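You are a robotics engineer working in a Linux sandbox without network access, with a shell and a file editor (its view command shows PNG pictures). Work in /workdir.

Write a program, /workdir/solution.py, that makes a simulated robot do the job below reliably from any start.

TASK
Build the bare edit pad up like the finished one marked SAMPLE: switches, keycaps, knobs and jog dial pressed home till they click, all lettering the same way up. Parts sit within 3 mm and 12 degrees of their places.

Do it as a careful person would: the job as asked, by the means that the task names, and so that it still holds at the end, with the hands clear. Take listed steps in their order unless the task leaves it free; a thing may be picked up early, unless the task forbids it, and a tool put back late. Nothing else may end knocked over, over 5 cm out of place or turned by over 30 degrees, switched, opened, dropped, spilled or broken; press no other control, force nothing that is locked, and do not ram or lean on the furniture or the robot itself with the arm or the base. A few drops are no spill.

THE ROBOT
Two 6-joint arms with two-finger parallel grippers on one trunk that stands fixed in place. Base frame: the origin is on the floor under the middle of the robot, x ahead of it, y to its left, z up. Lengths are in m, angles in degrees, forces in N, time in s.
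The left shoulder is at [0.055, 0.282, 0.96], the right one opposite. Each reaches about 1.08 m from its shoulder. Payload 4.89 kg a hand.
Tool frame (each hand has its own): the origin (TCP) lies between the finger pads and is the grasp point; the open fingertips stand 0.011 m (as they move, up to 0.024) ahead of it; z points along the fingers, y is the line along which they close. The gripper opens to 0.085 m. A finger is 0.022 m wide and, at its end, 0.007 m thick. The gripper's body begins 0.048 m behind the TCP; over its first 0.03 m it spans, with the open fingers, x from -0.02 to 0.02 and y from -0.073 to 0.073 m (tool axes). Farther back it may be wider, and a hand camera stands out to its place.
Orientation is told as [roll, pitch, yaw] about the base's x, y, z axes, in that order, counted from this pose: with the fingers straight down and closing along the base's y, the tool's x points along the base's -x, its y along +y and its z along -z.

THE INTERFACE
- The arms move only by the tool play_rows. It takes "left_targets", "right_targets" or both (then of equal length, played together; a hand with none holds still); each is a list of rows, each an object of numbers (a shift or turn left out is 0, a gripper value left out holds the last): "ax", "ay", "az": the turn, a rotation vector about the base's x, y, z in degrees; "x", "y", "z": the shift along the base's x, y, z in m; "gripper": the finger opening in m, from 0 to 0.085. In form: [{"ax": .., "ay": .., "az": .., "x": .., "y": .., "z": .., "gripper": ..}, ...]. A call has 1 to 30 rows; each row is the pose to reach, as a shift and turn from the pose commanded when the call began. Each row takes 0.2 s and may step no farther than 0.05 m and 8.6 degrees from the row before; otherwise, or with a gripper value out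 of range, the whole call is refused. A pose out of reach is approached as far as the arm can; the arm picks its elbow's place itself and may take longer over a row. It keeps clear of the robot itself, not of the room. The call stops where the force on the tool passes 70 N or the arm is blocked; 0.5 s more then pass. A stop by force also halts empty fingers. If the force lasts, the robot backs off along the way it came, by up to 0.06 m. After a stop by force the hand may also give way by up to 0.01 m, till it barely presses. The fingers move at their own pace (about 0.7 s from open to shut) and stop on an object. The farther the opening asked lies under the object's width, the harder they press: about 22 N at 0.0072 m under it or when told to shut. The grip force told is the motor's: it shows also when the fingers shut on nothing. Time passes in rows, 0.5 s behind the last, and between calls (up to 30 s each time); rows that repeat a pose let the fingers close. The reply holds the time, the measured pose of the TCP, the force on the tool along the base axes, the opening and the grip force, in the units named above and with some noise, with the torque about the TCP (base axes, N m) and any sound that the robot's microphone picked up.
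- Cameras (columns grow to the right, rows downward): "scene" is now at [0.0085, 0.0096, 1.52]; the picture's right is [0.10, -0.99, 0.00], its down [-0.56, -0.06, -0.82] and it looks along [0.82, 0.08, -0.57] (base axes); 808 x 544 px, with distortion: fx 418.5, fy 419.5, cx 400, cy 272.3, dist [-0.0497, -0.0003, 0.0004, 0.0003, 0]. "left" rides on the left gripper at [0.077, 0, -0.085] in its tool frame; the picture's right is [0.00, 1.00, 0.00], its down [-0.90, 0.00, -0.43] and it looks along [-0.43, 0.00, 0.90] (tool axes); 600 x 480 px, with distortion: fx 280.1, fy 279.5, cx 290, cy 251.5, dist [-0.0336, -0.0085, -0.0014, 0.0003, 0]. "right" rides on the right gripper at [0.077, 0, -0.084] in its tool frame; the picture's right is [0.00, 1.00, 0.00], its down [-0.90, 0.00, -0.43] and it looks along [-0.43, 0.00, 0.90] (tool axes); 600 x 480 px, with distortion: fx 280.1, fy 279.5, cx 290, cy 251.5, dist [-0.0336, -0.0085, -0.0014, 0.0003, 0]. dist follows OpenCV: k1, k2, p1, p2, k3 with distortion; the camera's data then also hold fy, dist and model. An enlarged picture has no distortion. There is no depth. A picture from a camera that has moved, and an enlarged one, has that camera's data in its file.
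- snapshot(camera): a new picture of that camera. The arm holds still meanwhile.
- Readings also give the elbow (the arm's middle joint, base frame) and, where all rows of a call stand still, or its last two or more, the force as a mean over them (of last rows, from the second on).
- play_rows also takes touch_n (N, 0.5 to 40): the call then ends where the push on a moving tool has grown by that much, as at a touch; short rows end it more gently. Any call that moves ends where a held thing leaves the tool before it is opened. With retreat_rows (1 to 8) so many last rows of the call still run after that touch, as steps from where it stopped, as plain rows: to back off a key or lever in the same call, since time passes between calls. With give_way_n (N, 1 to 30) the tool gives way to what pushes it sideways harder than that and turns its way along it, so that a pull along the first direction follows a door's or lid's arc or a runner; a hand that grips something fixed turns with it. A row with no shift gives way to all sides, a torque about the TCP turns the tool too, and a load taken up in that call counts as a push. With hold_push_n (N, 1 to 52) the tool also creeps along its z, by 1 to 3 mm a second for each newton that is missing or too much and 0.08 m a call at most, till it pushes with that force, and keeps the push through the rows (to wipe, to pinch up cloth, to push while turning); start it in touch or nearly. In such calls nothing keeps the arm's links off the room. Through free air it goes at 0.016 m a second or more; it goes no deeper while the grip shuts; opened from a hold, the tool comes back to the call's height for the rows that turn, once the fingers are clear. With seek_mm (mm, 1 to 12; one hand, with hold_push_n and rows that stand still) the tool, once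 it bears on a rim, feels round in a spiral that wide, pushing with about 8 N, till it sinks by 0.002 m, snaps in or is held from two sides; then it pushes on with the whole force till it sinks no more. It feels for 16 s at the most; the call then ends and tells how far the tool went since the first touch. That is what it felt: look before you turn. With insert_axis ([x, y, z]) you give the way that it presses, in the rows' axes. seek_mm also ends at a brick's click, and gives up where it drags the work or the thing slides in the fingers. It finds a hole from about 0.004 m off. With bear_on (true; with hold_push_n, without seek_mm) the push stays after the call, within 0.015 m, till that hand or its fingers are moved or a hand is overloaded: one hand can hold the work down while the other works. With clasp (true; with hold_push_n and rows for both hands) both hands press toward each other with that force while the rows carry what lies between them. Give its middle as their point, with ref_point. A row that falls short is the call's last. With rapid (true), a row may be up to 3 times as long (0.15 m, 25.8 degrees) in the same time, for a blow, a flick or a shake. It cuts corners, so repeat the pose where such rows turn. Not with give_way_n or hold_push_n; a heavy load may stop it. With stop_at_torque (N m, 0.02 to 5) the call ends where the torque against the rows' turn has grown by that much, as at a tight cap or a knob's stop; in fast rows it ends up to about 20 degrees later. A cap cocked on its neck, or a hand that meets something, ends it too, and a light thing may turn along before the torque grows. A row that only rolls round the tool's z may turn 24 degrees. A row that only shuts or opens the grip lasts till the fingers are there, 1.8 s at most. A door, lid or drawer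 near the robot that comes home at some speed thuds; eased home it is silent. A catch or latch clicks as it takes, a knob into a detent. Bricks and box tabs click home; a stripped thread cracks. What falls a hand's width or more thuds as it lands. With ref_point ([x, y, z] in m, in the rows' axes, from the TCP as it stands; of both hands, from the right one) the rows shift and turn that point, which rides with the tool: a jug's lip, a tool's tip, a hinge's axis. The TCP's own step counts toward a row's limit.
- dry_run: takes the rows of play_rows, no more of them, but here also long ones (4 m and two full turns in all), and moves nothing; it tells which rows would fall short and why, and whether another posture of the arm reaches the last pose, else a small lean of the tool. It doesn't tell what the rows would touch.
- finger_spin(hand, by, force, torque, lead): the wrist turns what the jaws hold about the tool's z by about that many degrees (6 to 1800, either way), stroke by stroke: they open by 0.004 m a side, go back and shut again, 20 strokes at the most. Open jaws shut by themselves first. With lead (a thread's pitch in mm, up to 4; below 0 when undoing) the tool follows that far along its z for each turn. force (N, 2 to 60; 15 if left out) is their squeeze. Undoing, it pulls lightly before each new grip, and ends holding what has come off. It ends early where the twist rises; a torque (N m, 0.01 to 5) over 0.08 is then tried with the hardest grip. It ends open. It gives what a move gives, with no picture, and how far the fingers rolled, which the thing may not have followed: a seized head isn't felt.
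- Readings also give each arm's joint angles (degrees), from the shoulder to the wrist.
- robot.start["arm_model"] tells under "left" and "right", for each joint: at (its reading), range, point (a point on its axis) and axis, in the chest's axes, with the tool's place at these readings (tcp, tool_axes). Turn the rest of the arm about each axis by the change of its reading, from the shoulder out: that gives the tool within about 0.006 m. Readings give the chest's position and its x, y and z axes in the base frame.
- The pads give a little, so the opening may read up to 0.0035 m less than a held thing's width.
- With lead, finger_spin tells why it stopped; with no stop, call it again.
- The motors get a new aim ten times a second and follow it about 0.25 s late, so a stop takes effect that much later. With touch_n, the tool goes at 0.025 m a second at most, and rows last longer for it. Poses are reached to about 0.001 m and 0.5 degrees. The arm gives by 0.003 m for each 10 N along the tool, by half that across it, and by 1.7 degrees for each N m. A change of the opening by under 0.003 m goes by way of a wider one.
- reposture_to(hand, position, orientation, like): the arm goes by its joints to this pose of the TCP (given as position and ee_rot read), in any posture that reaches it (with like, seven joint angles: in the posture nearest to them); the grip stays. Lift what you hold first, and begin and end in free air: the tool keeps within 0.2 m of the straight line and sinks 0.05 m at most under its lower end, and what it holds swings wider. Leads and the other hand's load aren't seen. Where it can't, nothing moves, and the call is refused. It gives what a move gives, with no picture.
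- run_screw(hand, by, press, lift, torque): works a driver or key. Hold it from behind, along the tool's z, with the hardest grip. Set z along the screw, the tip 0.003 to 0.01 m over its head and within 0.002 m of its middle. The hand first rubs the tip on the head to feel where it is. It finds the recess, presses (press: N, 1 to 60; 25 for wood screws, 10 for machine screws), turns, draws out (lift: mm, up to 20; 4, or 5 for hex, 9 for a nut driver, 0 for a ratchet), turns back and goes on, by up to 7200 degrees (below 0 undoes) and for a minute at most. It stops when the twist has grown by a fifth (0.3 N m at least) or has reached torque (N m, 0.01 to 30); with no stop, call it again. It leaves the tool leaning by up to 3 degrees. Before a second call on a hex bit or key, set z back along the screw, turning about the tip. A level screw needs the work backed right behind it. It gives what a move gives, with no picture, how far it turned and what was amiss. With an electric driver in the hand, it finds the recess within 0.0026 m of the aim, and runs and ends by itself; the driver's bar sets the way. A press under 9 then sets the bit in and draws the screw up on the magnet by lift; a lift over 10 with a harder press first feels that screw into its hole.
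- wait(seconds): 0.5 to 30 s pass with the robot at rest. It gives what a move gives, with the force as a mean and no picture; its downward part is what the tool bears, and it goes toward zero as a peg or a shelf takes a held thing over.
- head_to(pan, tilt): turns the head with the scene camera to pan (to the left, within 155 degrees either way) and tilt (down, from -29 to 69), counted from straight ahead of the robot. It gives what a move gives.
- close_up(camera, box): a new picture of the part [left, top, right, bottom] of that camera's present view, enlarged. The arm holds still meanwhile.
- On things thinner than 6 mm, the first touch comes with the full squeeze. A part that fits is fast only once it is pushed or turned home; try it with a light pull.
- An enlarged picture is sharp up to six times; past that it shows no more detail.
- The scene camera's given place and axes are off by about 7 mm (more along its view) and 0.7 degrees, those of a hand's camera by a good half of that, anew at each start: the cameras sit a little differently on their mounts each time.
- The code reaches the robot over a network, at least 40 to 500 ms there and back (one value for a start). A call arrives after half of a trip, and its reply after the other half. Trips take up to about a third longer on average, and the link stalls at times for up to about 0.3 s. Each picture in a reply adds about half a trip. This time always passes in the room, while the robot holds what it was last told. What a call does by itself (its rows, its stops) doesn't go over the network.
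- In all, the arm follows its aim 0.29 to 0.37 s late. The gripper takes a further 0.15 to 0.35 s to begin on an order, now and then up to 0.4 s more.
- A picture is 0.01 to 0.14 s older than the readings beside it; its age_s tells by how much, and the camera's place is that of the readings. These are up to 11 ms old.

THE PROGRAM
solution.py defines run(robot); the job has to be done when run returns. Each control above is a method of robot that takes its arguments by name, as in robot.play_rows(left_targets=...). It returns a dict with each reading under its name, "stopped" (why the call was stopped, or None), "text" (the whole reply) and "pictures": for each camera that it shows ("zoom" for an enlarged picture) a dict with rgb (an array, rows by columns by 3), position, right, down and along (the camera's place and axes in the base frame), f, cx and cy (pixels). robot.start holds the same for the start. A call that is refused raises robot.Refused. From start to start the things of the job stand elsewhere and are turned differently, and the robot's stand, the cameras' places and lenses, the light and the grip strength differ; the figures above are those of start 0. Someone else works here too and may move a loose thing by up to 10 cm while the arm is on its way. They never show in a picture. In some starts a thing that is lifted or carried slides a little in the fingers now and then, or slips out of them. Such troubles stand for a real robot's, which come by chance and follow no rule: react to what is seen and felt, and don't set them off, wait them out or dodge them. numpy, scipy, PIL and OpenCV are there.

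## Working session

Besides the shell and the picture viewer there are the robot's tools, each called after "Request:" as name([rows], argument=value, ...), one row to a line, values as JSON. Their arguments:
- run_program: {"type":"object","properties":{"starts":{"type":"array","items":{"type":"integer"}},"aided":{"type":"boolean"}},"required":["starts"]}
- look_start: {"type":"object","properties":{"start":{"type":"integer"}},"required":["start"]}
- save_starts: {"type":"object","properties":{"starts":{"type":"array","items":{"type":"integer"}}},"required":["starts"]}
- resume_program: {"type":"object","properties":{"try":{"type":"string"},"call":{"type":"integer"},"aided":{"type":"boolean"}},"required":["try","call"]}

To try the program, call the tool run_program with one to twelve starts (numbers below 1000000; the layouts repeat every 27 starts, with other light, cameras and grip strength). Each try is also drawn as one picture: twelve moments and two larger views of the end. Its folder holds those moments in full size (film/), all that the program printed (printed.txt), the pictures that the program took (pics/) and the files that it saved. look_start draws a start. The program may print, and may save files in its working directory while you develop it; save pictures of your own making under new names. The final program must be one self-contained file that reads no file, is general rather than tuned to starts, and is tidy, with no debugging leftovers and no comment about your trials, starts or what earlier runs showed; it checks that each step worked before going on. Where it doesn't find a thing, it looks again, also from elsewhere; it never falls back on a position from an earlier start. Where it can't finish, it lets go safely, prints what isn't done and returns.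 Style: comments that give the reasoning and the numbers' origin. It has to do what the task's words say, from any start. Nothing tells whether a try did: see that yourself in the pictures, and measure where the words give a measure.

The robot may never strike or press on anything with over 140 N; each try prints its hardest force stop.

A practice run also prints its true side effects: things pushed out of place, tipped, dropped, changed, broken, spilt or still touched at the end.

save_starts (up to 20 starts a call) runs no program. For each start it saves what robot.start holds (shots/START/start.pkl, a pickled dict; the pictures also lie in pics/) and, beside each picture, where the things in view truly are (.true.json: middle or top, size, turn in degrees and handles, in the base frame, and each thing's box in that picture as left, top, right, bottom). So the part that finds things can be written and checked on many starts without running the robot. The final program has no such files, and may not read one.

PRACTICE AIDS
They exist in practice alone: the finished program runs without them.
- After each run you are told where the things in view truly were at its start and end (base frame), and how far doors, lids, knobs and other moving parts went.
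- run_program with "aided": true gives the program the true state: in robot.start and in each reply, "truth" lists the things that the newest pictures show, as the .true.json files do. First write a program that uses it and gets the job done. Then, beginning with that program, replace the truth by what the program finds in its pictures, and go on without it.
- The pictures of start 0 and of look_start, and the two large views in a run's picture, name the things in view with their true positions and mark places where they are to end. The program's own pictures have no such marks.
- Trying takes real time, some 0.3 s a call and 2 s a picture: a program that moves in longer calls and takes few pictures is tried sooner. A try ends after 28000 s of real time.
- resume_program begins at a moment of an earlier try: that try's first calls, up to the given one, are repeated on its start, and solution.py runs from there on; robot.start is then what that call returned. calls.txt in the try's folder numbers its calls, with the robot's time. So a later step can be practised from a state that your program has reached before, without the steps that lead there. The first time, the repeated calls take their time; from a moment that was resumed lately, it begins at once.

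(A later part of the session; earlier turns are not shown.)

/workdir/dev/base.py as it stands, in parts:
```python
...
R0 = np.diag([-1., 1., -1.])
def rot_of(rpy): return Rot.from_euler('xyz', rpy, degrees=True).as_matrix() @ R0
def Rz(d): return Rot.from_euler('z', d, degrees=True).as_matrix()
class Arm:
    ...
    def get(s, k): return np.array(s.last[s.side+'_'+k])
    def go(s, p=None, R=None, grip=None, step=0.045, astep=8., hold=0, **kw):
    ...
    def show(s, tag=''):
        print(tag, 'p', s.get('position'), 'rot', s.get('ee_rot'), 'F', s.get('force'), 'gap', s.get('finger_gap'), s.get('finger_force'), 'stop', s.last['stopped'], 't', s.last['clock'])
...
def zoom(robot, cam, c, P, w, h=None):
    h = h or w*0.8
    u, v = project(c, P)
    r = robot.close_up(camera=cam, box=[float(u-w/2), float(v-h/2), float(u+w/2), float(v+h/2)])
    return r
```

```bash
cd /workdir; cat dev/base.py > solution.py; cat >> solution.py <<'EOF'
LOG=[]
def shot(robot, A, P, w, tag):
    r = robot.wait(seconds=0.5); A.last = r
    Rt = rot_of(A.get('ee_rot')); p = A.get('position')
    c = dict(position=p+Rt@[0.077,0,-0.085], right=Rt@[0,1,0], down=Rt@[-0.902,0,-0.431], along=Rt@[-0.431,0,0.902], f=280.1, fy=279.5, cx=290, cy=251.5, dist=[-0.0336,-0.0085,-0.0014,0.0003])
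    z = zoom(robot, A.side, c, P, w)
    LOG.append(dict(tag=tag, cmd=(A.p.copy(), A.R.copy()), read={k: v for k, v in r.items() if k not in ('pictures','text','truth')}, keys=list(z.keys()), pic=z['pictures']['zoom']))
def run(robot):
    L = Arm(robot, 'left'); R = Arm(robot, 'right')
    P = np.array([0.795, 0.15, 0.80])
    for yaw, z, tilt in [(0,0.90,0),(0,0.96,0),(90,0.90,0),(150,0.92,0),(0,0.88,25),(-90,0.90,0),(-150,0.92,0),(0,0.89,-20)]:
        Rt = Rz(yaw) @ Rot.from_euler('y', tilt, degrees=True).as_matrix() @ R0
        p = P - Rt[:,2]*(z-0.8)
        L.go(p, Rt); print('err', ((L.get('position')-L.p)*1000).round(1), L.get('ee_rot'), L.get('joint angles'), L.last["left joints allow a turn about the tool's z of"])
        shot(robot, L, P, 380, 'pad'); print('  err', ((L.get('position')-L.p)*1000).round(1))
        shot(robot, L, P+[0,0.04,0], 190, 'keys')
        shot(robot, L, P+[0.005,-0.055,0.005], 150, 'shafts')
    for name, Q in (('switch', [0.684, 0.231, 0.787]), ('cap', [0.679,0.133,0.786])):
        Q = np.array(Q)
        for yaw, tilt in [(0,-30),(-90,0),(0,25),(120,0)]:
            Rt = Rz(yaw) @ Rot.from_euler('y', tilt, degrees=True).as_matrix() @ R0
            L.go(Q - Rt[:,2]*0.06, Rt); print('err', ((L.get('position')-L.p)*1000).round(1), L.get('ee_rot'))
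            shot(robot, L, Q, 100, name)
    L.go([0.7,0.3,0.9], R0)
    for d in [[0,0,0],[.001,0,0],[0,.001,0],[0,0,.001],[-.002,0,0],[0,-.002,0],[0,0,-.002],[0,0,-.02],[0,0,-.02],[0,0,.04]]:
        L.go(L.p+d); print(d, 'err', ((L.get('position')-L.p)*1000).round(1), L.get('ee_rot'))
    pickle.dump(LOG, open('log.pkl','wb'))
EOF
```

```text
(no output)
```

Request:
run_program(starts=[0], aided=true)

```text
start 0: the program ran to its end; ended at 115 s after 91 calls; force stops 0; side effects: none; picture: runs/004_start0/film.png
truly, at the start (base frame, m): bare edit pad middle [0.795, 0.15, 0.798], turned -90.0 degrees; key switch middle [0.829, 0.489, 0.787], turned -5.0 degrees; rec keycap middle [0.679, 0.133, 0.786], turned 155.0 degrees; key switch middle [0.835, 0.379, 0.787], turned 89.0 degrees; play keycap middle [0.693, -0.094, 0.786], turned 108.0 degrees; key switch middle [0.699, 0.108, 0.787], turned 127.0 degrees; stop keycap middle [0.762, -0.159, 0.786], turned 39.0 degrees; key switch middle [0.684, 0.231, 0.787], turned -164.0 degrees; loop keycap middle [0.706, -0.017, 0.786], turned -3.0 degrees; key switch middle [0.865, 0.505, 0.787], turned -91.0 degrees; undo keycap middle [0.897, 0.077, 0.786], turned -148.0 degrees; key switch middle [0.834, 0.44, 0.787], turned -120.0 degrees; mark keycap middle [0.882, 0.121, 0.786], turned -71.0 degrees; key switch middle [0.698, 0.038, 0.787], turned -173.0 degrees; solo keycap middle [0.669, -0.046, 0.786], turned 162.0 degrees; key switch middle [0.68, 0.176, 0.787], turned 45.0 degrees
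truly, at the end (base frame, m): bare edit pad middle [0.795, 0.15, 0.798], turned -90.0 degrees; key switch middle [0.829, 0.489, 0.787], turned -5.0 degrees; rec keycap middle [0.679, 0.133, 0.786], turned 155.0 degrees; key switch middle [0.835, 0.379, 0.787], turned 89.0 degrees; play keycap middle [0.693, -0.094, 0.786], turned 108.0 degrees; key switch middle [0.699, 0.108, 0.787], turned 127.0 degrees; stop keycap middle [0.762, -0.159, 0.786], turned 39.0 degrees; key switch middle [0.684, 0.231, 0.787], turned -164.0 degrees; loop keycap middle [0.706, -0.017, 0.786], turned -3.0 degrees; key switch middle [0.865, 0.505, 0.787], turned -91.0 degrees; undo keycap middle [0.897, 0.077, 0.786], turned -148.0 degrees; mark keycap middle [0.882, 0.121, 0.786], turned -71.0 degrees; key switch middle [0.698, 0.038, 0.787], turned -173.0 degrees; solo keycap middle [0.669, -0.046, 0.786], turned 162.0 degrees; key switch middle [0.68, 0.176, 0.787], turned 45.0 degrees; save keycap middle [0.882, 0.201, 0.786], turned 76.0 degrees
err [-1.8  3.1  2. ] [0. 0. 0.] [ 10.1  44.1   0.   64.  108.1  90.   10.1] [180.0, -160.0]
  err [-1.8  3.2  2.1]
err [ 0.5  1.5 -0.9] [0. 0. 0.] [ 10.2  42.3   0.   58.4 100.8  90.   10.2] [180.0, -160.0]
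  err [ 0.4  1.7 -0.6]
err [ 1.1  0.  -0.3] [-0.1  0.  90.2] [ 10.3  44.7   0.   63.1 107.9  90.  100.5] [270.0, -70.0]
  err [1.2 0.1 0.1]
err [ 0.   0.2 -0.4] [-1.000e-01  0.000e+00  1.499e+02] [ 10.3  43.7   0.   61.9 105.7  90.1 160.2] [330.0, -10.0]
  err [ 0.   0.3 -0.6]
err [-4.3  1.4  3.4] [ 2.6 23.6 12.8] [ 8.1 75.4  0.   4.4 56.7 84.2 19.2] [190.0, -150.0]
  err [-4.3  1.7  3.3]
err [-3.8  0.4  3.3] [ -2.6  -0.8 -78.6] [  9.8  44.9   0.   61.7 104.4  88.3 -68.8] [100.0, -240.0]
  err [-3.8  0.5  3.3]
err [-3.8  1.5  3. ] [  -2.8   -0.6 -138.5] [  10.6   44.6    0.    59.1  101.1   91.2 -127.9] [40.0, -300.0]
  err [-3.7  1.5  3. ]
err [-3.9  1.5  2.8] [ -7.2 -20.1  12.5] [ 11.1  34.8   0.   91.6 147.6  91.3  22.1] [190.0, -150.0]
  err [-3.8  1.6  2.9]
err [-6.1  1.8  1.5] [ -9.6 -30.2  13.6]
err [-4.2  0.7  3.1] [ -2.8  -0.9 -78.2]
err [-4.6 -0.3  2.1] [ 2.5 23.8 12.7]
err [-4.  1.  4.] [ -2.7  -0.7 131.7]
err [-4.6  1.   2.2] [ -9.6 -30.2  13.5]
err [-5.5  0.   3.2] [ -2.8  -0.9 -78.5]
err [-3.7  1.5  3.7] [ 2.6 23.9 12.8]
err [-3.9  0.8  3.1] [ -2.8  -0.7 131.8]
[0, 0, 0] err [-3.6  0.5  1. ] [-2.8 -0.7 11.6]
[0.001, 0, 0] err [-3.5  0.9  1.9] [-2.8 -0.7 11.6]
[0, 0.001, 0] err [-4.6  0.8  2.1] [-2.9 -0.7 11.6]
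[0, 0, 0.001] err [-4.6  0.6  3. ] [-2.8 -0.7 11.6]
[-0.002, 0, 0] err [-4.6  0.5  2.9] [-2.8 -0.7 11.6]
[0, -0.002, 0] err [-4.2  0.5  2.8] [-2.8 -0.7 11.7]
[0, 0, -0.002] err [-4.3  0.6  3.8] [-2.8 -0.7 11.6]
[0, 0, -0.02] err [-5.6  0.4  1.3] [-2.8 -0.7 11.6]
[0, 0, -0.02] err [-5.7  2.4  2.2] [-2.9 -0.7 11.6]
[0, 0, 0.04] err [-3.6  3.   3.7] [-2.9 -0.8 11.6]
```

```bash
cd /workdir; cat $(ls -d runs/* | tail -1)/printed.txt
```

```text
err [-1.8  3.1  2. ] [0. 0. 0.] [ 10.1  44.1   0.   64.  108.1  90.   10.1] [180.0, -160.0]
  err [-1.8  3.2  2.1]
err [ 0.5  1.5 -0.9] [0. 0. 0.] [ 10.2  42.3   0.   58.4 100.8  90.   10.2] [180.0, -160.0]
  err [ 0.4  1.7 -0.6]
err [ 1.1  0.  -0.3] [-0.1  0.  90.2] [ 10.3  44.7   0.   63.1 107.9  90.  100.5] [270.0, -70.0]
  err [1.2 0.1 0.1]
err [ 0.   0.2 -0.4] [-1.000e-01  0.000e+00  1.499e+02] [ 10.3  43.7   0.   61.9 105.7  90.1 160.2] [330.0, -10.0]
  err [ 0.   0.3 -0.6]
err [-4.3  1.4  3.4] [ 2.6 23.6 12.8] [ 8.1 75.4  0.   4.4 56.7 84.2 19.2] [190.0, -150.0]
  err [-4.3  1.7  3.3]
err [-3.8  0.4  3.3] [ -2.6  -0.8 -78.6] [  9.8  44.9   0.   61.7 104.4  88.3 -68.8] [100.0, -240.0]
  err [-3.8  0.5  3.3]
err [-3.8  1.5  3. ] [  -2.8   -0.6 -138.5] [  10.6   44.6    0.    59.1  101.1   91.2 -127.9] [40.0, -300.0]
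  err [-3.7  1.5  3. ]
err [-3.9  1.5  2.8] [ -7.2 -20.1  12.5] [ 11.1  34.8   0.   91.6 147.6  91.3  22.1] [190.0, -150.0]
  err [-3.8  1.6  2.9]
err [-6.1  1.8  1.5] [ -9.6 -30.2  13.6]
err [-4.2  0.7  3.1] [ -2.8  -0.9 -78.2]
err [-4.6 -0.3  2.1] [ 2.5 23.8 12.7]
err [-4.  1.  4.] [ -2.7  -0.7 131.7]
err [-4.6  1.   2.2] [ -9.6 -30.2  13.5]
err [-5.5  0.   3.2] [ -2.8  -0.9 -78.5]
err [-3.7  1.5  3.7] [ 2.6 23.9 12.8]
err [-3.9  0.8  3.1] [ -2.8  -0.7 131.8]
[0, 0, 0] err [-3.6  0.5  1. ] [-2.8 -0.7 11.6]
[0.001, 0, 0] err [-3.5  0.9  1.9] [-2.8 -0.7 11.6]
[0, 0.001, 0] err [-4.6  0.8  2.1] [-2.9 -0.7 11.6]
[0, 0, 0.001] err [-4.6  0.6  3. ] [-2.8 -0.7 11.6]
[-0.002, 0, 0] err [-4.6  0.5  2.9] [-2.8 -0.7 11.6]
[0, -0.002, 0] err [-4.2  0.5  2.8] [-2.8 -0.7 11.7]
[0, 0, -0.002] err [-4.3  0.6  3.8] [-2.8 -0.7 11.6]
[0, 0, -0.02] err [-5.6  0.4  1.3] [-2.8 -0.7 11.6]
[0, 0, -0.02] err [-5.7  2.4  2.2] [-2.9 -0.7 11.6]
[0, 0, 0.04] err [-3.6  3.   3.7] [-2.9 -0.8 11.6]
```

```bash
cd /workdir; python3 -c "
import pickle
from PIL import Image
L=pickle.load(open('runs/004_start0/log.pkl','rb'))
print(L[0]['keys'])
sel=[l for l in L if l['tag'] in('switch','cap')]+[L[14],L[23],L[13],L[22]]
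W=Image.new('RGB',(4*450,3*400))
for k,l in enumerate(sel):
    W.paste(Image.fromarray(l['pic']['rgb']).crop((75,40,525,440)),((k%4)*450,(k//4)*400))
W.save('pics/a.png')
"
```

```text
['stopped', 'text', '1.52 times; it has an f, cx and cy of its own', 'truth', 'pictures']
```

View /workdir/pics/a.png

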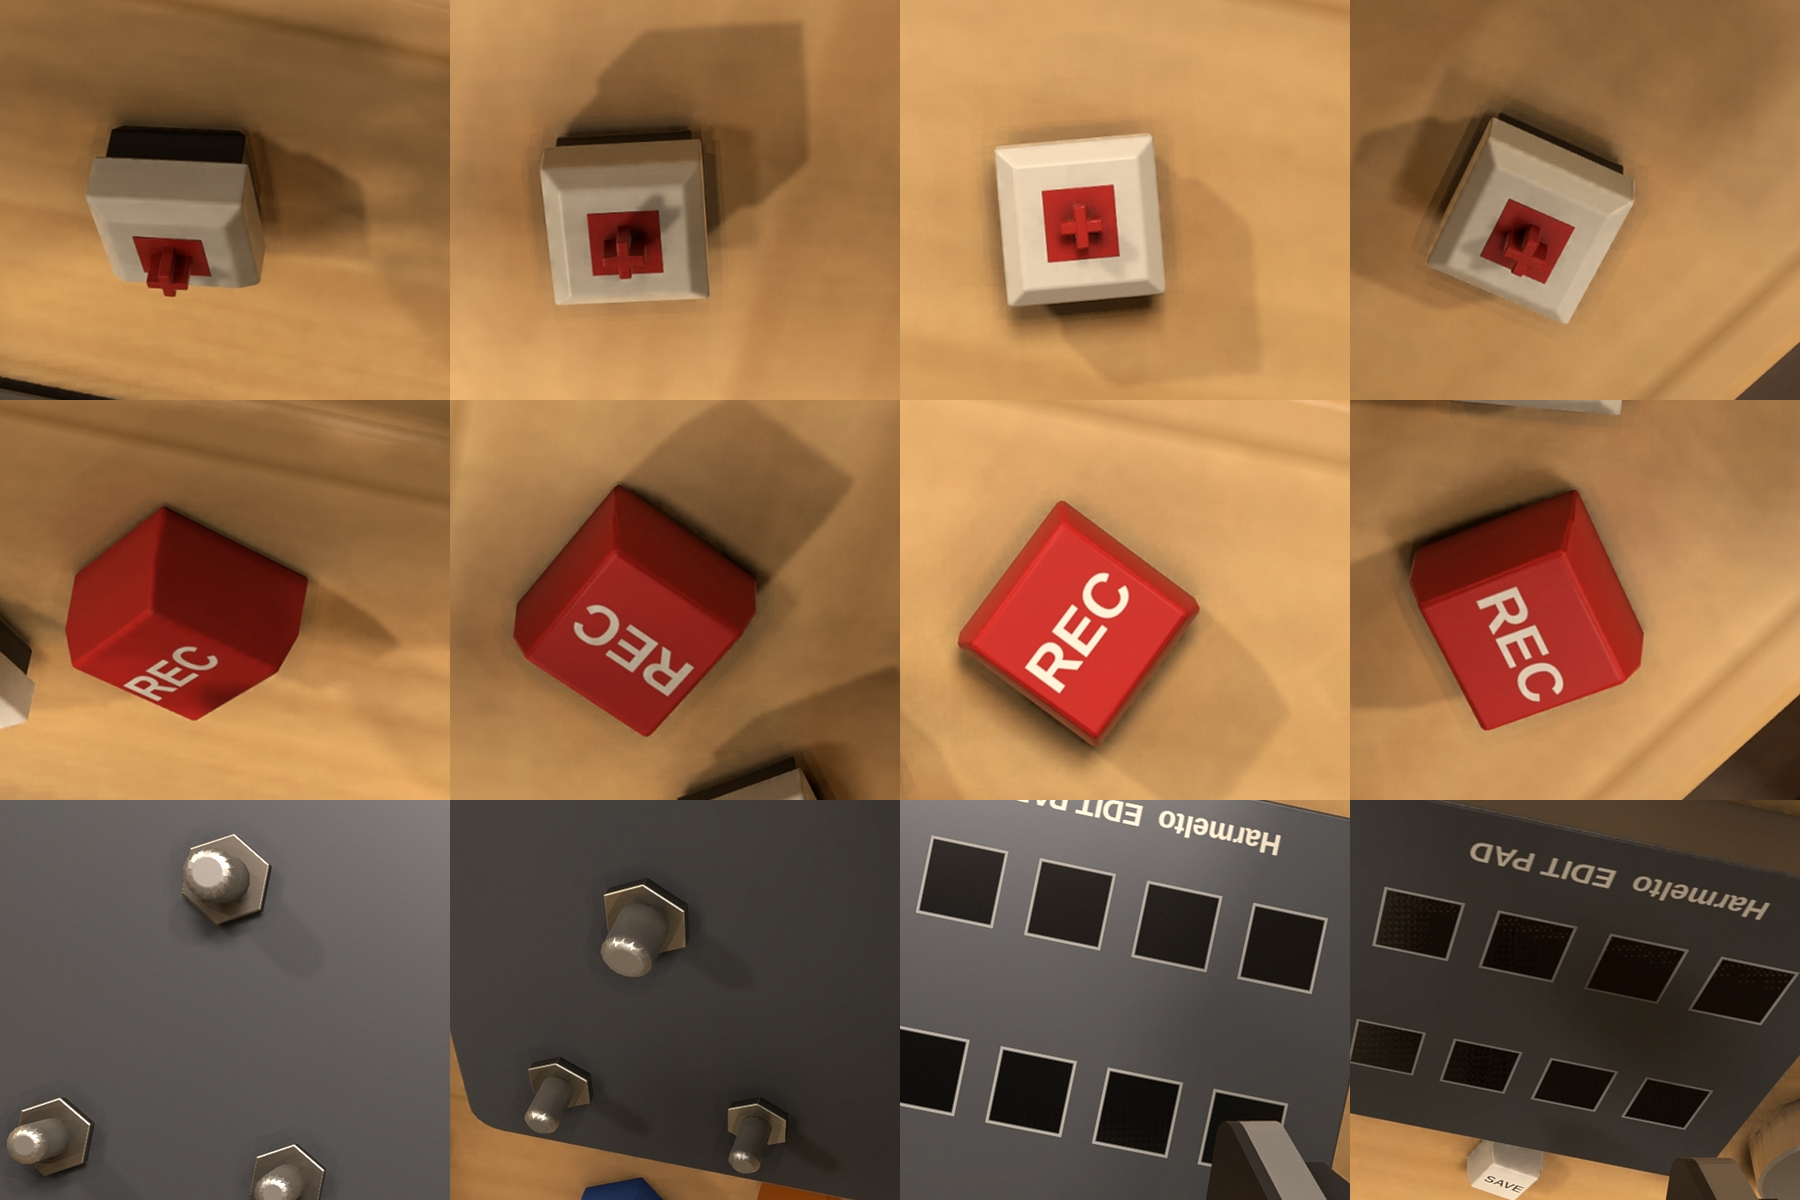

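```bash
cd /workdir; cat > dev/ba.py <<'EOF'
import pickle, numpy as np, cv2, sys
from scipy.optimize import least_squares
from scipy.ndimage import map_coordinates, gaussian_filter1d
sys.path.insert(0,'dev')
from base import *
L=pickle.load(open('runs/004_start0/log.pkl','rb'))
for l in L[::3]:
    c=l['pic']; Rt=rot_of(l['read']['left_ee_rot']); p=np.array(l['read']['left_position'])
    print((Rt.T@(c['position']-p)*1000).round(2), (Rt.T@np.c_[c['right'],c['down'],c['along']]).round(4).ravel())
def proj(c,d,P):
    A=np.c_[c['right'],c['down'],c['along']]; U,_,V=np.linalg.svd(A); A=U@V
    o=c['position']+A@d[:3]; A=A@Rot.from_rotvec(d[3:6]).as_matrix()
    q=(P-o)@A; fs=1+d[6]
    return np.stack([c['cx']+c['f']*fs*q[...,0]/q[...,2],c['cy']+c['f']*fs*(1+d[7])*q[...,1]/q[...,2]],-1)
def model(g):
    x0,y0,z,yaw,px,py,h=g
    P=[];N=[]
    for i in range(4):
        for j in range(2):
            for n in [(1,0),(0,1),(-1,0),(0,-1)]:
                for t in (-.6,-.2,.2,.6):
                    P.append([(i-1.5)*px+h*(n[0]-t*n[1]),(j-.5)*py+h*(n[1]+t*n[0]),0]);N.append([*n,0])
    R=Rz(yaw)
    return np.array(P)@R.T+[x0,y0,z],np.array(N)@R.T
V=[l['pic'] for l in L if l['tag'] in('pad','keys')]
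# initial: square centres
def squares(c):
    g=cv2.cvtColor(c['rgb'],cv2.COLOR_RGB2GRAY)
    th=cv2.morphologyEx(g,cv2.MORPH_TOPHAT,np.ones((9,9)))>25
    n,lab,st,cen=cv2.connectedComponentsWithStats((~th).astype(np.uint8),connectivity=4)
    out=[]
    for k in range(1,n):
        A=np.c_[c['right'],c['down'],c['along']]
        ys,xs=np.nonzero(lab==k)
        if len(xs)<200 or len(xs)>12000: continue
        r=np.c_[(xs-c['cx'])/c['f'],(ys-c['cy'])/c['f'],np.ones(len(xs))]@A.T
        P=c['position']+r*((0.802-c['position'][2])/r[:,2])[:,None]
        (cx,cy),(w,h),a=cv2.minAreaRect((P[:,:2]*1000).astype(np.float32))
        if 12<w<16 and 12<h<16: out.append((cx,cy,w,h))
    return np.array(out)
for c in V[:1]+V[4:7:2]: print(squares(c).round(1))
EOF
python3 dev/ba.py
```

```text
[ 76.9   0.6 -84. ] [-1.000e-03 -9.023e-01 -4.311e-01  1.000e+00 -7.000e-04 -9.000e-04
  5.000e-04 -4.311e-01  9.023e-01]
[ 76.8   0.7 -84.1] [-1.100e-03 -9.023e-01 -4.309e-01  1.000e+00 -7.000e-04 -1.100e-03
  6.000e-04 -4.309e-01  9.023e-01]
[ 7.62e+01 -1.00e-02 -8.41e+01] [-9.000e-04 -9.028e-01 -4.302e-01  1.000e+00 -6.000e-04 -8.000e-04
  4.000e-04 -4.302e-01  9.028e-01]
[ 76.93  -0.37 -84.2 ] [-1.400e-03 -9.032e-01 -4.294e-01  1.000e+00 -1.300e-03 -5.000e-04
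 -1.000e-04 -4.294e-01  9.031e-01]
[ 76.31   0.57 -84.25] [-5.0000e-04 -9.0260e-01 -4.3040e-01  1.0001e+00 -1.0000e-04 -7.0000e-04
  5.0000e-04 -4.3050e-01  9.0260e-01]
[ 77.64   0.39 -83.96] [-9.000e-04 -9.022e-01 -4.314e-01  9.999e-01 -7.000e-04 -7.000e-04
  3.000e-04 -4.313e-01  9.022e-01]
[ 77.68  -0.43 -84.4 ] [-4.000e-04 -9.029e-01 -4.299e-01  9.999e-01 -7.000e-04  4.000e-04
 -7.000e-04 -4.297e-01  9.029e-01]
[ 76.8    0.8  -84.33] [-0.0018 -0.9024 -0.4308  1.     -0.001  -0.0023  0.0016 -0.4308  0.9025]
[ 76.79   0.91 -84.31] [-7.0000e-04 -9.0220e-01 -4.3140e-01  1.0001e+00 -5.0000e-04 -6.0000e-04
  4.0000e-04 -4.3120e-01  9.0220e-01]
[ 76.32  -0.56 -84.31] [-1.900e-03 -9.030e-01 -4.295e-01  1.000e+00 -1.800e-03 -7.000e-04
 -2.000e-04 -4.295e-01  9.031e-01]
[ 76.38   0.55 -84.3 ] [-1.400e-03 -9.023e-01 -4.311e-01  1.000e+00 -1.400e-03 -3.000e-04
 -4.000e-04 -4.311e-01  9.022e-01]
[[777.9 150.5  15.   15.2]
 [777.6 174.   15.3  14.7]
 [777.7 197.4  15.3  14.7]
 [777.7 220.8  15.3  14.7]
 [818.5 150.8  15.   15.2]
 [818.5 174.2  15.3  15.3]
 [818.2 197.6  15.4  14.7]
 [818.2 221.   15.4  14.6]]
[[820.1 158.6  15.3  15.1]
 [779.5 158.2  15.3  14.5]
 [820.  181.8  15.3  14.9]
 [779.4 181.7  15.3  14.9]
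 [819.9 205.2  15.3  15.1]
 [779.4 205.1  15.3  15.1]
 [819.8 228.5  15.4  14.4]
 [779.2 228.4  15.2  14.4]]
[[815.6 160.8  15.4  15.4]
 [815.5 184.1  15.5  15.4]
 [815.4 207.4  15.3  15.3]
 [775.1 160.7  15.5  15.4]
 [815.3 230.6  15.3  15.2]
 [775.  184.   15.4  15.4]
 [774.9 207.2  15.4  15.4]
 [774.9 230.5  15.2  15.1]]
```

```bash
cd /workdir; sed -i '/^for c in V\[:1\]/d; s/^for l in L\[::3\]:/for l in []:/' dev/ba.py; cat >> dev/ba.py <<'EOF'
g=np.array([0.797,0.19,0.802,-90,0.023,0.040,0.0077]); d=np.zeros(8)
def cents(g):
    return np.array([[(i-1.5)*g[4],(j-.5)*g[5],0] for i in range(4) for j in range(2)])@Rz(g[3]).T+g[:3]
obs=[]
for c in V:
    s=squares(c)
    if len(s)==0: continue
    P=np.c_[s[:,:2]/1000,np.full(len(s),0.802)]
    C=cents(g); k=np.linalg.norm(P[:,None]-C,axis=2).argmin(1)
    obs.append((c,k,proj(c,np.zeros(8),P)))
def f(x):
    gg=np.r_[x[:6],g[6]]; dd=np.r_[x[6:12],0,0]
    return np.concatenate([(proj(c,dd,cents(gg)[k])-u).ravel() for c,k,u in obs])
r=least_squares(f,np.r_[g[:6],d[:6]],loss='soft_l1',x_scale='jac'); print(r.x.round(5),np.std(r.fun))
g[:6]=r.x[:6]; d[:6]=r.x[6:]
for it in range(3):
    obs=[]
    P,N=model(g)
    for c in V:
        G=c['rgb'].astype(float).mean(2)
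        u=proj(c,d,P); T=np.cross(N,[0,0,1]); t=proj(c,d,P+T*1e-4)-u; t/=np.linalg.norm(t,axis=1)[:,None]; n=np.c_[-t[:,1],t[:,0]]
        s=np.arange(-6,6.01,.1); pts=u[:,None]+s[None,:,None]*n[:,None]
        pr=map_coordinates(G,[pts[...,1],pts[...,0]],order=3,cval=0)
        rr=-gaussian_filter1d(pr,12,axis=1,order=2)[:,30:-30]; k=rr.argmax(1); ok=(rr.max(1)>0.05)&(k>0)&(k<rr.shape[1]-1)&(u[:,0]>8)&(u[:,0]<592)&(u[:,1]>8)&(u[:,1]<470)
        obs.append((c,ok,(u+s[30+k][:,None]*n)[ok],n[ok]))
    for free in (0,1):
        def f(x,split=False):
            P,_=model(x[:7]); dd=x[7:].copy(); dd[6:]*=free
            o=[((proj(c,dd,P[ok])-u)*n).sum(1) for c,ok,u,n in obs]
            return o if split else np.concatenate(o)
        r=least_squares(f,np.r_[g,d],loss='soft_l1',f_scale=.3,x_scale=np.r_[[1e-3]*3,.1,[1e-3]*11])
        if it==2: print(r.x.round(5),np.median(abs(r.fun)),[round(float(np.median(abs(o))),2) for o in f(r.x,True)])
        if not free: keep=r.x
    g=keep[:7]; d=keep[7:]; d[6:]=0
pickle.dump((g,d),open('dev/cal0.pkl','wb'))
# reading offset
A=[];b=[]
for l in L:
    c=l['pic']; Rt=rot_of(l['read']['left_ee_rot']); p=np.array(l['read']['left_position'])
    A.append(np.c_[Rt,np.eye(3)]); b.append(c['position']-p)
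x,*_=np.linalg.lstsq(np.vstack(A),np.concatenate(b),rcond=None); print((x*1000).round(2), (np.vstack(A)@x-np.concatenate(b)).std()*1000)
EOF
python3 dev/ba.py
```

```text
[ 7.952300e-01  1.898900e-01  8.040800e-01 -8.990044e+01  2.295000e-02
  3.990000e-02  5.610000e-03 -1.750000e-03  3.400000e-04  5.300000e-04
 -5.560000e-03  9.700000e-04] 0.24933804878311214
[ 7.95230e-01  1.89920e-01  8.04070e-01 -8.98905e+01  2.29600e-02
  3.99400e-02  7.86000e-03  5.64000e-03 -1.77000e-03  2.30000e-04
  4.70000e-04 -5.69000e-03  8.30000e-04  0.00000e+00  0.00000e+00] 0.1993880769886815 [0.2, 0.2, 0.1, 0.1, 0.1, 0.15, 0.3, 0.4, 0.1, 0.2, 0.2, 0.2, 0.2, 0.2, 0.1, 0.3]
[ 7.952200e-01  1.899100e-01  8.040600e-01 -8.986685e+01  2.296000e-02
  3.994000e-02  7.850000e-03  5.630000e-03 -1.770000e-03  5.600000e-04
  4.800000e-04 -5.620000e-03  4.300000e-04 -1.460000e-03 -1.600000e-04] 0.1936178917117521 [0.2, 0.21, 0.11, 0.09, 0.1, 0.2, 0.29, 0.36, 0.1, 0.19, 0.19, 0.16, 0.2, 0.17, 0.11, 0.3]
[ 7.696e+01  5.000e-02 -8.469e+01  1.700e-01  6.500e-01 -5.300e-01] 0.132384585565215
```

```bash
cd /workdir; cat > dev/tri.py <<'EOF'
import pickle, numpy as np, cv2, sys
from scipy.optimize import least_squares
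sys.path.insert(0,'dev')
from base import *
L=pickle.load(open('runs/004_start0/log.pkl','rb')); g,d=pickle.load(open('dev/cal0.pkl','rb'))
def cam(c):
    A=np.c_[c['right'],c['down'],c['along']]; U,_,V=np.linalg.svd(A); A=U@V
    return c['position']+A@d[:3], A@Rot.from_rotvec(d[3:6]).as_matrix()
def proj(c,P):
    o,A=cam(c); q=(P-o)@A
    return np.stack([c['cx']+c['f']*q[...,0]/q[...,2],c['cy']+c['f']*q[...,1]/q[...,2]],-1)
def back(c,u,z):
    o,A=cam(c); r=A@[(u[0]-c['cx'])/c['f'],(u[1]-c['cy'])/c['f'],1]; return o+r*(z-o[2])/r[2]
def rect(c,o,ex,ey,w,h,s):
    X,Y=np.meshgrid((np.arange(w)-w/2)*s,-(np.arange(h)-h/2)*s)
    u=proj(c,np.array(o)+X[...,None]*ex+Y[...,None]*ey).astype(np.float32)
    im=cv2.remap(c['rgb'],u[...,0],u[...,1],cv2.INTER_CUBIC)
    return im
def grid(im,s,step):
    h,w=im.shape[:2]; im=im.copy(); n=int(round(step/s))
    for k in range(-40,41):
        col=(0,255,255) if k==0 else (0,160,0)
        if 0<=w//2+k*n<w: im[::4,w//2+k*n]=col
        if 0<=h//2+k*n<h: im[h//2+k*n,::4]=col
    return im
if __name__=='__main__':
    def tri(vs):
        r=least_squares(lambda P:np.concatenate([proj(c,P)-u for c,u in vs]),[0.75,0.15,0.8]); return r.x,np.abs(r.fun).max()
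    def px(k,x,y): return np.array([x-450*(k%4)+75,y-400*(k//4)+40.])
    sel=[l['pic'] for l in L if l['tag'] in('switch','cap')]+[L[i]['pic'] for i in (14,23,13,22)]
    def T(name,*a,o=np.zeros(3)):
        P,e=tri([(sel[k],px(k,x,y)) for k,x,y in a]); print(name,((P-o)*1000).round(2),round(e,1)); return P
    o=np.array([0.795,0.15,0.78])
    T('dial top',(8,207,874),(9,627,958),o=o); T('k1',(8,27,1138),(9,541,1118),o=o); T('k2',(8,278,1185),(9,744,1159),o=o)
    ims=[]
    for i in (2,5,8,14):
        ims.append(grid(rect(L[i]['pic'],[0.805,0.095,0.816],np.array([0,-1,0]),np.array([1,0,0]),400,400,2e-4),2e-4,.005))
    R=Rz(-164)
    ims2=[grid(rect(c,[0.6837,0.2308,0.791],R[:,0],R[:,1],400,400,1e-4/1.5),1e-4/1.5,.002) for c in sel[:4]]
    R=Rz(155)
    ims3=[grid(rect(c,[0.679,0.133,0.7915],R[:,0],R[:,1],400,400,1e-4/1.5),1e-4/1.5,.002) for c in sel[4:8]]
    cv2.imwrite('pics/a.png',np.vstack([np.hstack(ims),np.hstack(ims2),np.hstack(ims3)])[...,::-1])
EOF
python3 dev/tri.py
```

```text
dial top [-16.24 -54.37  34.6 ] 0.7
k1 [ 28.4  -73.11  34.8 ] 0.2
k2 [ 27.91 -34.91  35.22] 1.5
```

View /workdir/pics/a.png

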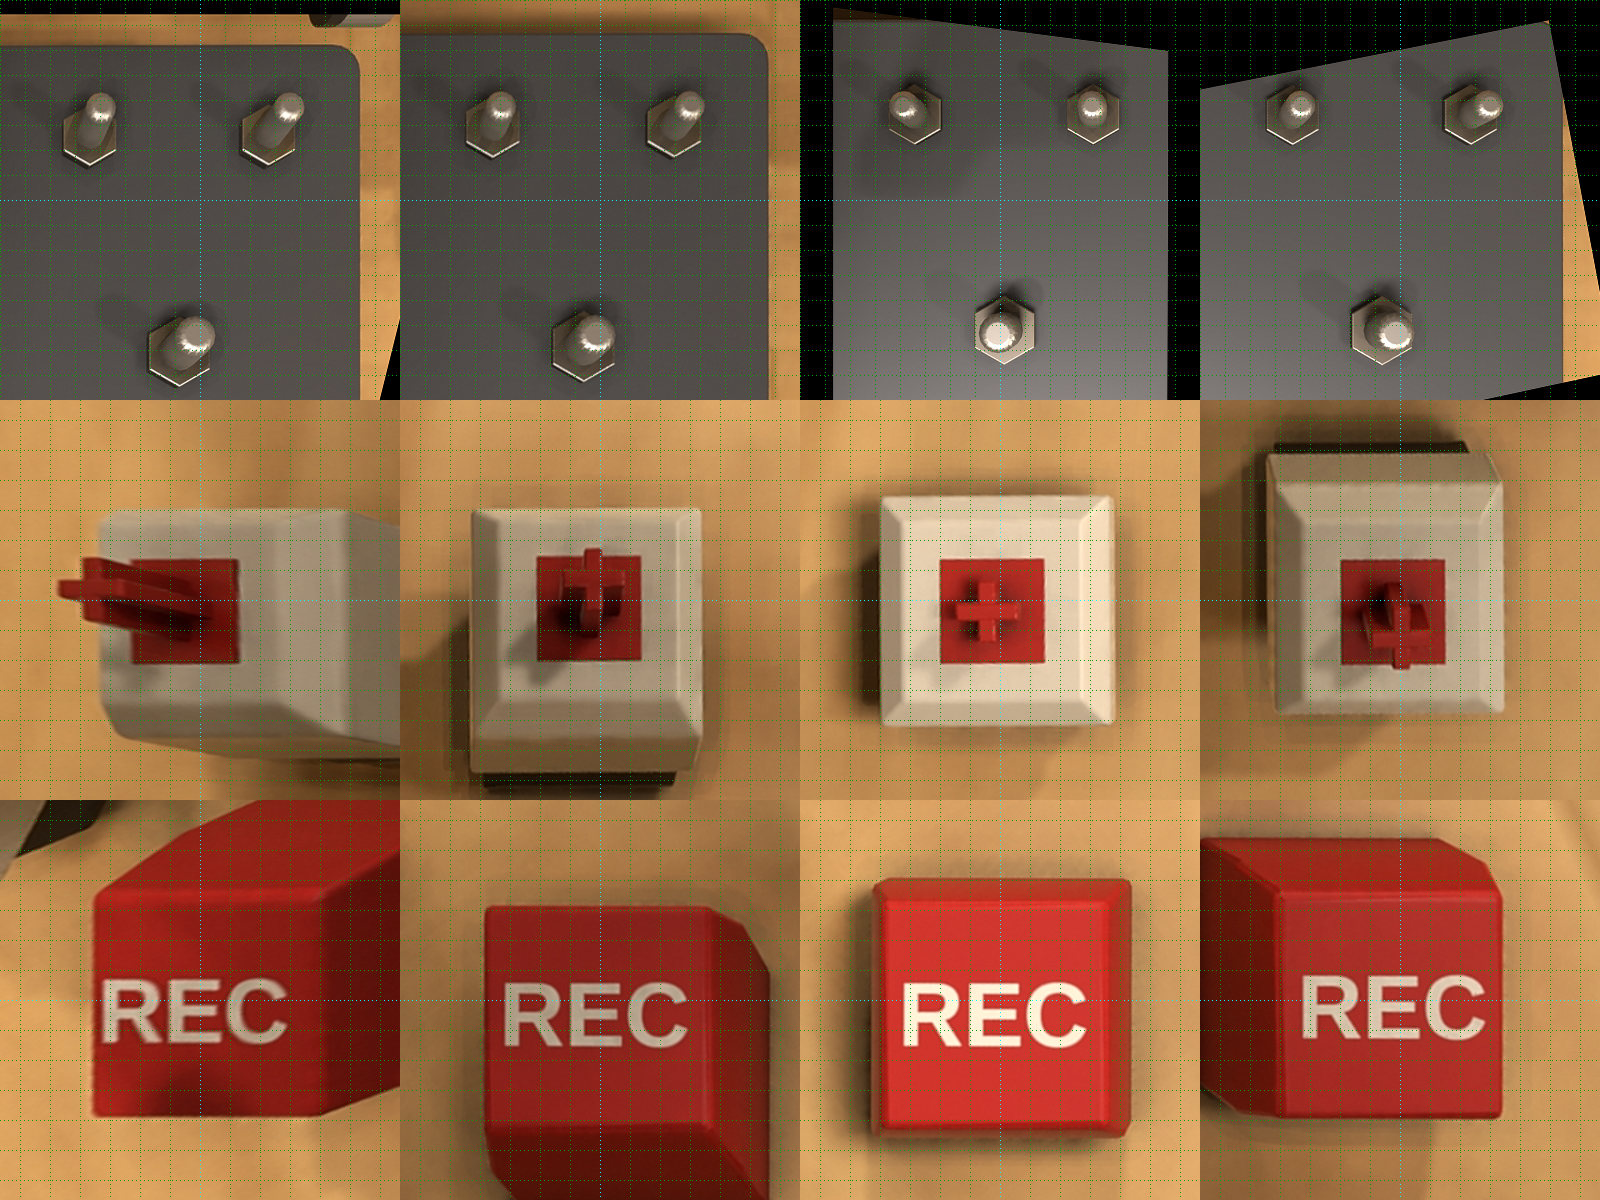

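```bash
cd /workdir; cat dev/base.py > solution.py; cat >> solution.py <<'EOF'
def run(robot):
    L = Arm(robot, 'left')
    L.go([0.72,0.555-0.27,0.86], grip=0.03)
    def e(tag): print(tag, 'err', ((L.get('position')-L.p)*1000).round(1), 'pos', (L.get('position')*1000).round(1), L.get('ee_rot'), L.get('force'))
    e('first')
    for ax in (1,0):
        for s in [1]*6+[-1]*6+[3,-3,6,-6,20,-20]:
            d=np.zeros(3); d[ax]=s*0.001
            L.go(L.p+d); e(f'{ax} {s}')
    L.go(hold=10); e('hold')
    L.last=robot.wait(seconds=3); e('wait')
    L.go([0.69,0.33,0.83]); e('over')
    for g in (0.0,0.016,0.03,0.045,0.06):
        L.go(grip=g); L.show('g')
        L.last = robot.play_rows(left_targets=[{'z':-0.002*i} for i in range(1,20)], touch_n=3); L.show('touch')
        if g==0: print(L.last['text'])
        L.last=robot.wait(seconds=0.5); L.show('wait')
        L.last = robot.play_rows(left_targets=[{'z':0.02}]); L.show('up')
EOF
```

```text
(no output)
```

Request:
run_program(starts=[0], aided=true)

```text
start 0: the program ran to its end; ended at 83 s after 60 calls; force stops 0; side effects: none; picture: runs/005_start0/film.png
truly, at the start (base frame, m): bare edit pad middle [0.795, 0.15, 0.798], turned -90.0 degrees; key switch middle [0.829, 0.489, 0.787], turned -5.0 degrees; rec keycap middle [0.679, 0.133, 0.786], turned 155.0 degrees; key switch middle [0.835, 0.379, 0.787], turned 89.0 degrees; play keycap middle [0.693, -0.094, 0.786], turned 108.0 degrees; key switch middle [0.699, 0.108, 0.787], turned 127.0 degrees; stop keycap middle [0.762, -0.159, 0.786], turned 39.0 degrees; key switch middle [0.684, 0.231, 0.787], turned -164.0 degrees; loop keycap middle [0.706, -0.017, 0.786], turned -3.0 degrees; key switch middle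 [0.865, 0.505, 0.787], turned -91.0 degrees; undo keycap middle [0.897, 0.077, 0.786], turned -148.0 degrees; key switch middle [0.834, 0.44, 0.787], turned -120.0 degrees; mark keycap middle [0.882, 0.121, 0.786], turned -71.0 degrees; key switch middle [0.698, 0.038, 0.787], turned -173.0 degrees; solo keycap middle [0.669, -0.046, 0.786], turned 162.0 degrees; key switch middle [0.68, 0.176, 0.787], turned 45.0 degrees
truly, at the end (base frame, m): bare edit pad middle [0.77, 0.133, 0.798], turned -91.0 degrees; key switch middle [0.829, 0.489, 0.787], turned -5.0 degrees; rec keycap middle [0.679, 0.133, 0.786], turned 155.0 degrees; key switch middle [0.835, 0.379, 0.787], turned 89.0 degrees; play keycap middle [0.693, -0.094, 0.786], turned 108.0 degrees; key switch middle [0.699, 0.108, 0.787], turned 127.0 degrees; stop keycap middle [0.762, -0.159, 0.786], turned 39.0 degrees; key switch middle [0.684, 0.231, 0.787], turned -164.0 degrees; loop keycap middle [0.706, -0.017, 0.786], turned -3.0 degrees; key switch middle [0.865, 0.505, 0.787], turned -91.0 degrees; undo keycap middle [0.897, 0.077, 0.786], turned -148.0 degrees; key switch middle [0.834, 0.44, 0.787], turned -120.0 degrees; mark keycap middle [0.882, 0.121, 0.786], turned -71.0 degrees; key switch middle [0.698, 0.038, 0.787], turned -173.0 degrees; solo keycap middle [0.669, -0.046, 0.786], turned 162.0 degrees; key switch middle [0.68, 0.176, 0.787], turned 45.0 degrees
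h as was asked; the commanded pose now lies on the row's line, as far along as the tool got
wait p [0.6893 0.3299 0.804 ] rot [0. 0. 0.] F [ 0.   0.6 -0.4] gap 0.0 17.9 stop None t 54.0
up p [0.6891 0.3299 0.8235] rot [ 0.  -0.1  0. ] F [ 0.  -0.5 -0.7] gap 0.0 18.0 stop None t 55.0
g p [0.6892 0.3298 0.8236] rot [ 0.  -0.1  0. ] F [-0.2 -0.1 -0.4] gap 0.016 0.0 stop None t 56.4
touch p [0.6889 0.3295 0.8042] rot [0. 0. 0.] F [-0.5 -0.2  0.5] gap 0.016 0.0 stop stopped in row 12 (left hand): the force on the tool changed by as much as was asked; the commanded pose now lies on the row's line, as far along as the tool got t 59.6
wait p [0.689  0.3296 0.8043] rot [ 0.  -0.1  0. ] F [-0.1  0.3 -0.7] gap 0.016 0.0 stop None t 60.8
up p [0.69   0.3296 0.8239] rot [ 0.  -0.1  0. ] F [0.2 0.7 0.1] gap 0.016 0.0 stop None t 61.8
g p [0.69   0.3296 0.8239] rot [ 0.  -0.1  0. ] F [ 0.5 -0.1  0.4] gap 0.0298 0.0 stop None t 63.3
touch p [0.6903 0.3294 0.8033] rot [0. 0. 0.] F [ 0.3 -0.2 -0.5] gap 0.0298 0.1 stop stopped in row 12 (left hand): the force on the tool changed by as much as was asked; the commanded pose now lies on the row's line, as far along as the tool got t 66.5
wait p [0.6905 0.3285 0.8036] rot [ 0.  -0.1  0. ] F [-0.3  0.4 -0.1] gap 0.0298 0.1 stop None t 67.7
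up p [0.6893 0.3294 0.824 ] rot [ 0.  -0.1  0. ] F [ 0.   0.7 -0.6] gap 0.0298 0.0 stop None t 68.8
g p [0.6893 0.3293 0.8242] rot [ 0.  -0.1  0. ] F [ 0.2 -0.5  0.2] gap 0.0448 0.0 stop None t 70.2
touch p [0.6897 0.3306 0.8017] rot [0. 0. 0.] F [0.1 0.2 0.5] gap 0.0448 0.1 stop stopped in row 14 (left hand): the force on the tool changed by as much as was asked; the commanded pose now lies on the row's line, as far along as the tool got t 73.6
wait p [0.6898 0.3306 0.8017] rot [ 0.  -0.1  0. ] F [-0.9  0.2  0.1] gap 0.0448 0.0 stop None t 74.8
up p [0.6897 0.3293 0.8204] rot [ 0.  -0.1  0. ] F [-0.1 -0.5  0.2] gap 0.0448 0.2 stop None t 75.8
g p [0.6897 0.3293 0.8203] rot [ 0.  -0.1  0. ] F [-0.1  0.2 -0.1] gap 0.0599 0.2 stop None t 77.3
touch p [0.6905 0.3299 0.7991] rot [ 0.  -0.1  0. ] F [-0.3  0.7  0.7] gap 0.0599 0.1 stop stopped in row 14 (left hand): the force on the tool changed by as much as was asked; the commanded pose now lies on the row's line, as far along as the tool got t 80.8
wait p [0.6905 0.3299 0.7991] rot [ 0.  -0.1  0. ] F [-0.1  0.   0.2] gap 0.0599 0.1 stop None t 82.0
up p [0.6889 0.3298 0.8185] rot [ 0.  -0.1  0. ] F [ 0.6 -0.1  0.2] gap 0.0599 0.0 stop None t 83.0
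```

```bash
cd /workdir; head -64 $(ls -d runs/* | tail -1)/printed.txt
```

```text
first err [-0.1  1.  -0.2] pos [719.9 286.  859.8] [0.  0.1 0. ] [-0.1 -0.6  0.8]
1 1 err [-0.3  1.4 -0.5] pos [719.7 287.4 859.5] [0. 0. 0.] [ 0.7 -0.5 -0.4]
1 1 err [-0.3  0.3 -0.5] pos [719.7 287.3 859.5] [0. 0. 0.] [ 0.2  0.2 -0.1]
1 1 err [-0.3  0.2  0.5] pos [719.7 288.2 860.5] [0. 0. 0.] [ 0.5 -0.6 -0.1]
1 1 err [-0.2  0.1  0.5] pos [719.8 289.1 860.5] [0. 0. 0.] [ 0.2 -0.4  0.1]
1 1 err [-0.5  0.2  0.6] pos [719.5 290.2 860.6] [0. 0. 0.] [ 0.  -0.2  0.6]
1 1 err [0.4 0.2 0.6] pos [720.4 291.2 860.6] [0. 0. 0.] [ 0.2 -0.6  0.8]
1 -1 err [0.5 0.3 0.7] pos [720.5 290.3 860.7] [0.1 0.  0. ] [ 0.   0.8 -0.1]
1 -1 err [-0.2  0.2  0.7] pos [719.8 289.2 860.7] [0.1 0.  0. ] [ 0.2 -0.4 -0.5]
1 -1 err [-0.2 -0.  -0.4] pos [719.8 288.  859.6] [0.1 0.  0. ] [0.5 0.5 0.1]
1 -1 err [ 0.1 -0.7  0.3] pos [720.1 286.3 860.3] [0.1 0.  0. ] [1.1 0.6 1.1]
1 -1 err [ 0.2 -0.7  0.4] pos [720.2 285.3 860.4] [0.1 0.  0. ] [-0.2  0.1 -0.1]
1 -1 err [ 0.  -0.8  0.4] pos [720.  284.2 860.4] [0.1 0.  0. ] [ 0.   0.1 -0.2]
1 3 err [0.  0.6 0.2] pos [720.  288.6 860.2] [0. 0. 0.] [-0.1  0.6 -0.3]
1 -3 err [ 0.   0.2 -0.6] pos [720.  285.2 859.4] [0.1 0.  0. ] [ 0.  -0.1  1.4]
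1 6 err [0.4 0.5 0.3] pos [720.4 291.5 860.3] [0. 0. 0.] [ 0.1  0.  -0.2]
1 -6 err [-0.1  0.3  0.4] pos [719.9 285.3 860.4] [0.1 0.  0. ] [-1.2 -0.4  0.7]
1 20 err [-1.2  1.   1.2] pos [718.8 306.  861.2] [ 0.  -0.1  0. ] [-0.3 -0.4 -0.8]
1 -20 err [-0.8  1.   0.7] pos [719.2 286.  860.7] [0.1 0.  0. ] [ 0.2 -0.4 -0.3]
0 1 err [-1.   1.4  0.3] pos [720.  286.4 860.3] [0. 0. 0.] [0.4 0.4 0.3]
0 1 err [-0.9  1.5  0.3] pos [721.1 286.5 860.3] [0. 0. 0.] [ 0.8  0.7 -1.2]
0 1 err [-0.9  0.5  0.2] pos [722.1 285.5 860.2] [0.1 0.  0. ] [ 0.1 -0.9 -0.6]
0 1 err [-0.6  0.5  0.3] pos [723.4 285.5 860.3] [0. 0. 0.] [-0.2  0.  -0.5]
0 1 err [ 0.3 -0.2  0.2] pos [725.3 284.8 860.2] [0.1 0.  0. ] [0.6 0.9 0.7]
0 1 err [-1.  -0.  -0.7] pos [725.  285.  859.3] [0. 0. 0.] [ 0.9 -0.8 -0.8]
0 -1 err [0.  1.3 0.2] pos [725.  286.3 860.2] [0. 0. 0.] [0.7 0.3 0.3]
0 -1 err [-0.1  1.1  0.3] pos [723.9 286.1 860.3] [0. 0. 0.] [-0.3  0.6 -0.8]
0 -1 err [0.  0.9 0.3] pos [723.  285.9 860.3] [0. 0. 0.] [-0.2 -0.7 -0.2]
0 -1 err [-0.1  0.7  0.4] pos [721.9 285.7 860.4] [0. 0. 0.] [-0.8  0.  -0.4]
0 -1 err [ 0.1 -0.5  0.2] pos [721.1 284.5 860.2] [0.1 0.  0. ] [1.  0.4 0.3]
0 -1 err [0.  0.6 0.5] pos [720.  285.6 860.5] [0. 0. 0.] [ 0.1 -0.7  0. ]
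0 3 err [ 0.4  0.7 -0.4] pos [723.4 285.7 859.6] [0. 0. 0.] [ 1.   0.  -0.6]
0 -3 err [ 0.3  0.2 -0.6] pos [720.3 285.2 859.4] [ 0.  -0.1  0. ] [-0.1  0.5  0.3]
0 6 err [-0.3 -0.2 -0.4] pos [725.7 284.8 859.6] [0.1 0.  0. ] [0.1 0.1 1.2]
0 -6 err [ 0.2  0.6 -0.5] pos [720.2 285.6 859.5] [ 0.  -0.1  0. ] [ 0.4 -0.8 -0.2]
0 20 err [-0.1  0.2 -0.6] pos [739.9 285.2 859.4] [0.1 0.  0. ] [-0.7 -0.5 -0.3]
0 -20 err [-1.1  0.3 -1. ] pos [718.9 285.3 859. ] [ 0.  -0.1  0. ] [-0.3 -0.1 -0.3]
hold err [-1.2  0.1 -0.9] pos [718.8 285.1 859.1] [0. 0. 0.] [ 0.1  0.2 -0.8]
wait err [-1.2  0.1 -0.9] pos [718.8 285.1 859.1] [0. 0. 0.] [0.  0.3 0.5]
over err [-1.7  0.   1.6] pos [688.3 330.  831.6] [-0.1 -0.1  0. ] [0.2 0.4 0.9]
g p [0.6884 0.3298 0.8318] rot [0. 0. 0.] F [-1.   0.8 -0.3] gap 0.0 17.9 stop None t 49.1
touch p [0.6894 0.3289 0.8039] rot [0. 0. 0.] F [-0.2  0.7 -0.2] gap 0.0 17.8 stop stopped in row 15 (left hand): the force on the tool changed by as much as was asked; the commanded pose now lies on the row's line, as far along as the tool got t 52.8
clock: 52.8
left_position: [0.6894, 0.3289, 0.8039]
left_ee_rot: [0.0, 0.0, 0.0]
left_force: [-0.2, 0.7, -0.2]
left_moment: [0.04, -0.02, 0.04]
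left_finger_gap: 0.0
left_finger_force: 17.8
left_joint angles: [-3.9, 33.6, 0.0, 99.5, 133.1, 90.0, -3.9]
left_elbow: [0.297, 0.429, 1.3146]
right_position: [0.5494, -0.1107, 1.0831]
right_ee_rot: [0.1, 0.0, 0.0]
right_force: [0.3, 0.3, 0.0]
right_moment: [-0.03, -0.04, 0.01]
right_finger_gap: 0.0852
right_finger_force: 0.0
right_joint angles: [18.9, 10.1, 0.0, 87.7, 97.9, 89.9, 18.9]
right_elbow: [0.1297, -0.3887, 1.3797]
left joints allow a turn about the tool's z of: [170.0, -180.0]
chest position: [-0.0, 0.0, 0.9599]
chest axes: [[1.0, 0.0, 0.0], [0.0, 1.0, 0.0], [0.0, 0.0, 1.0]]
head pan, tilt: [5.8, 34.5]
stopped in row 15 (left hand): the force on the tool changed by as much as was asked; the commanded pose now lies on the row's line, as far along as the tool got
```

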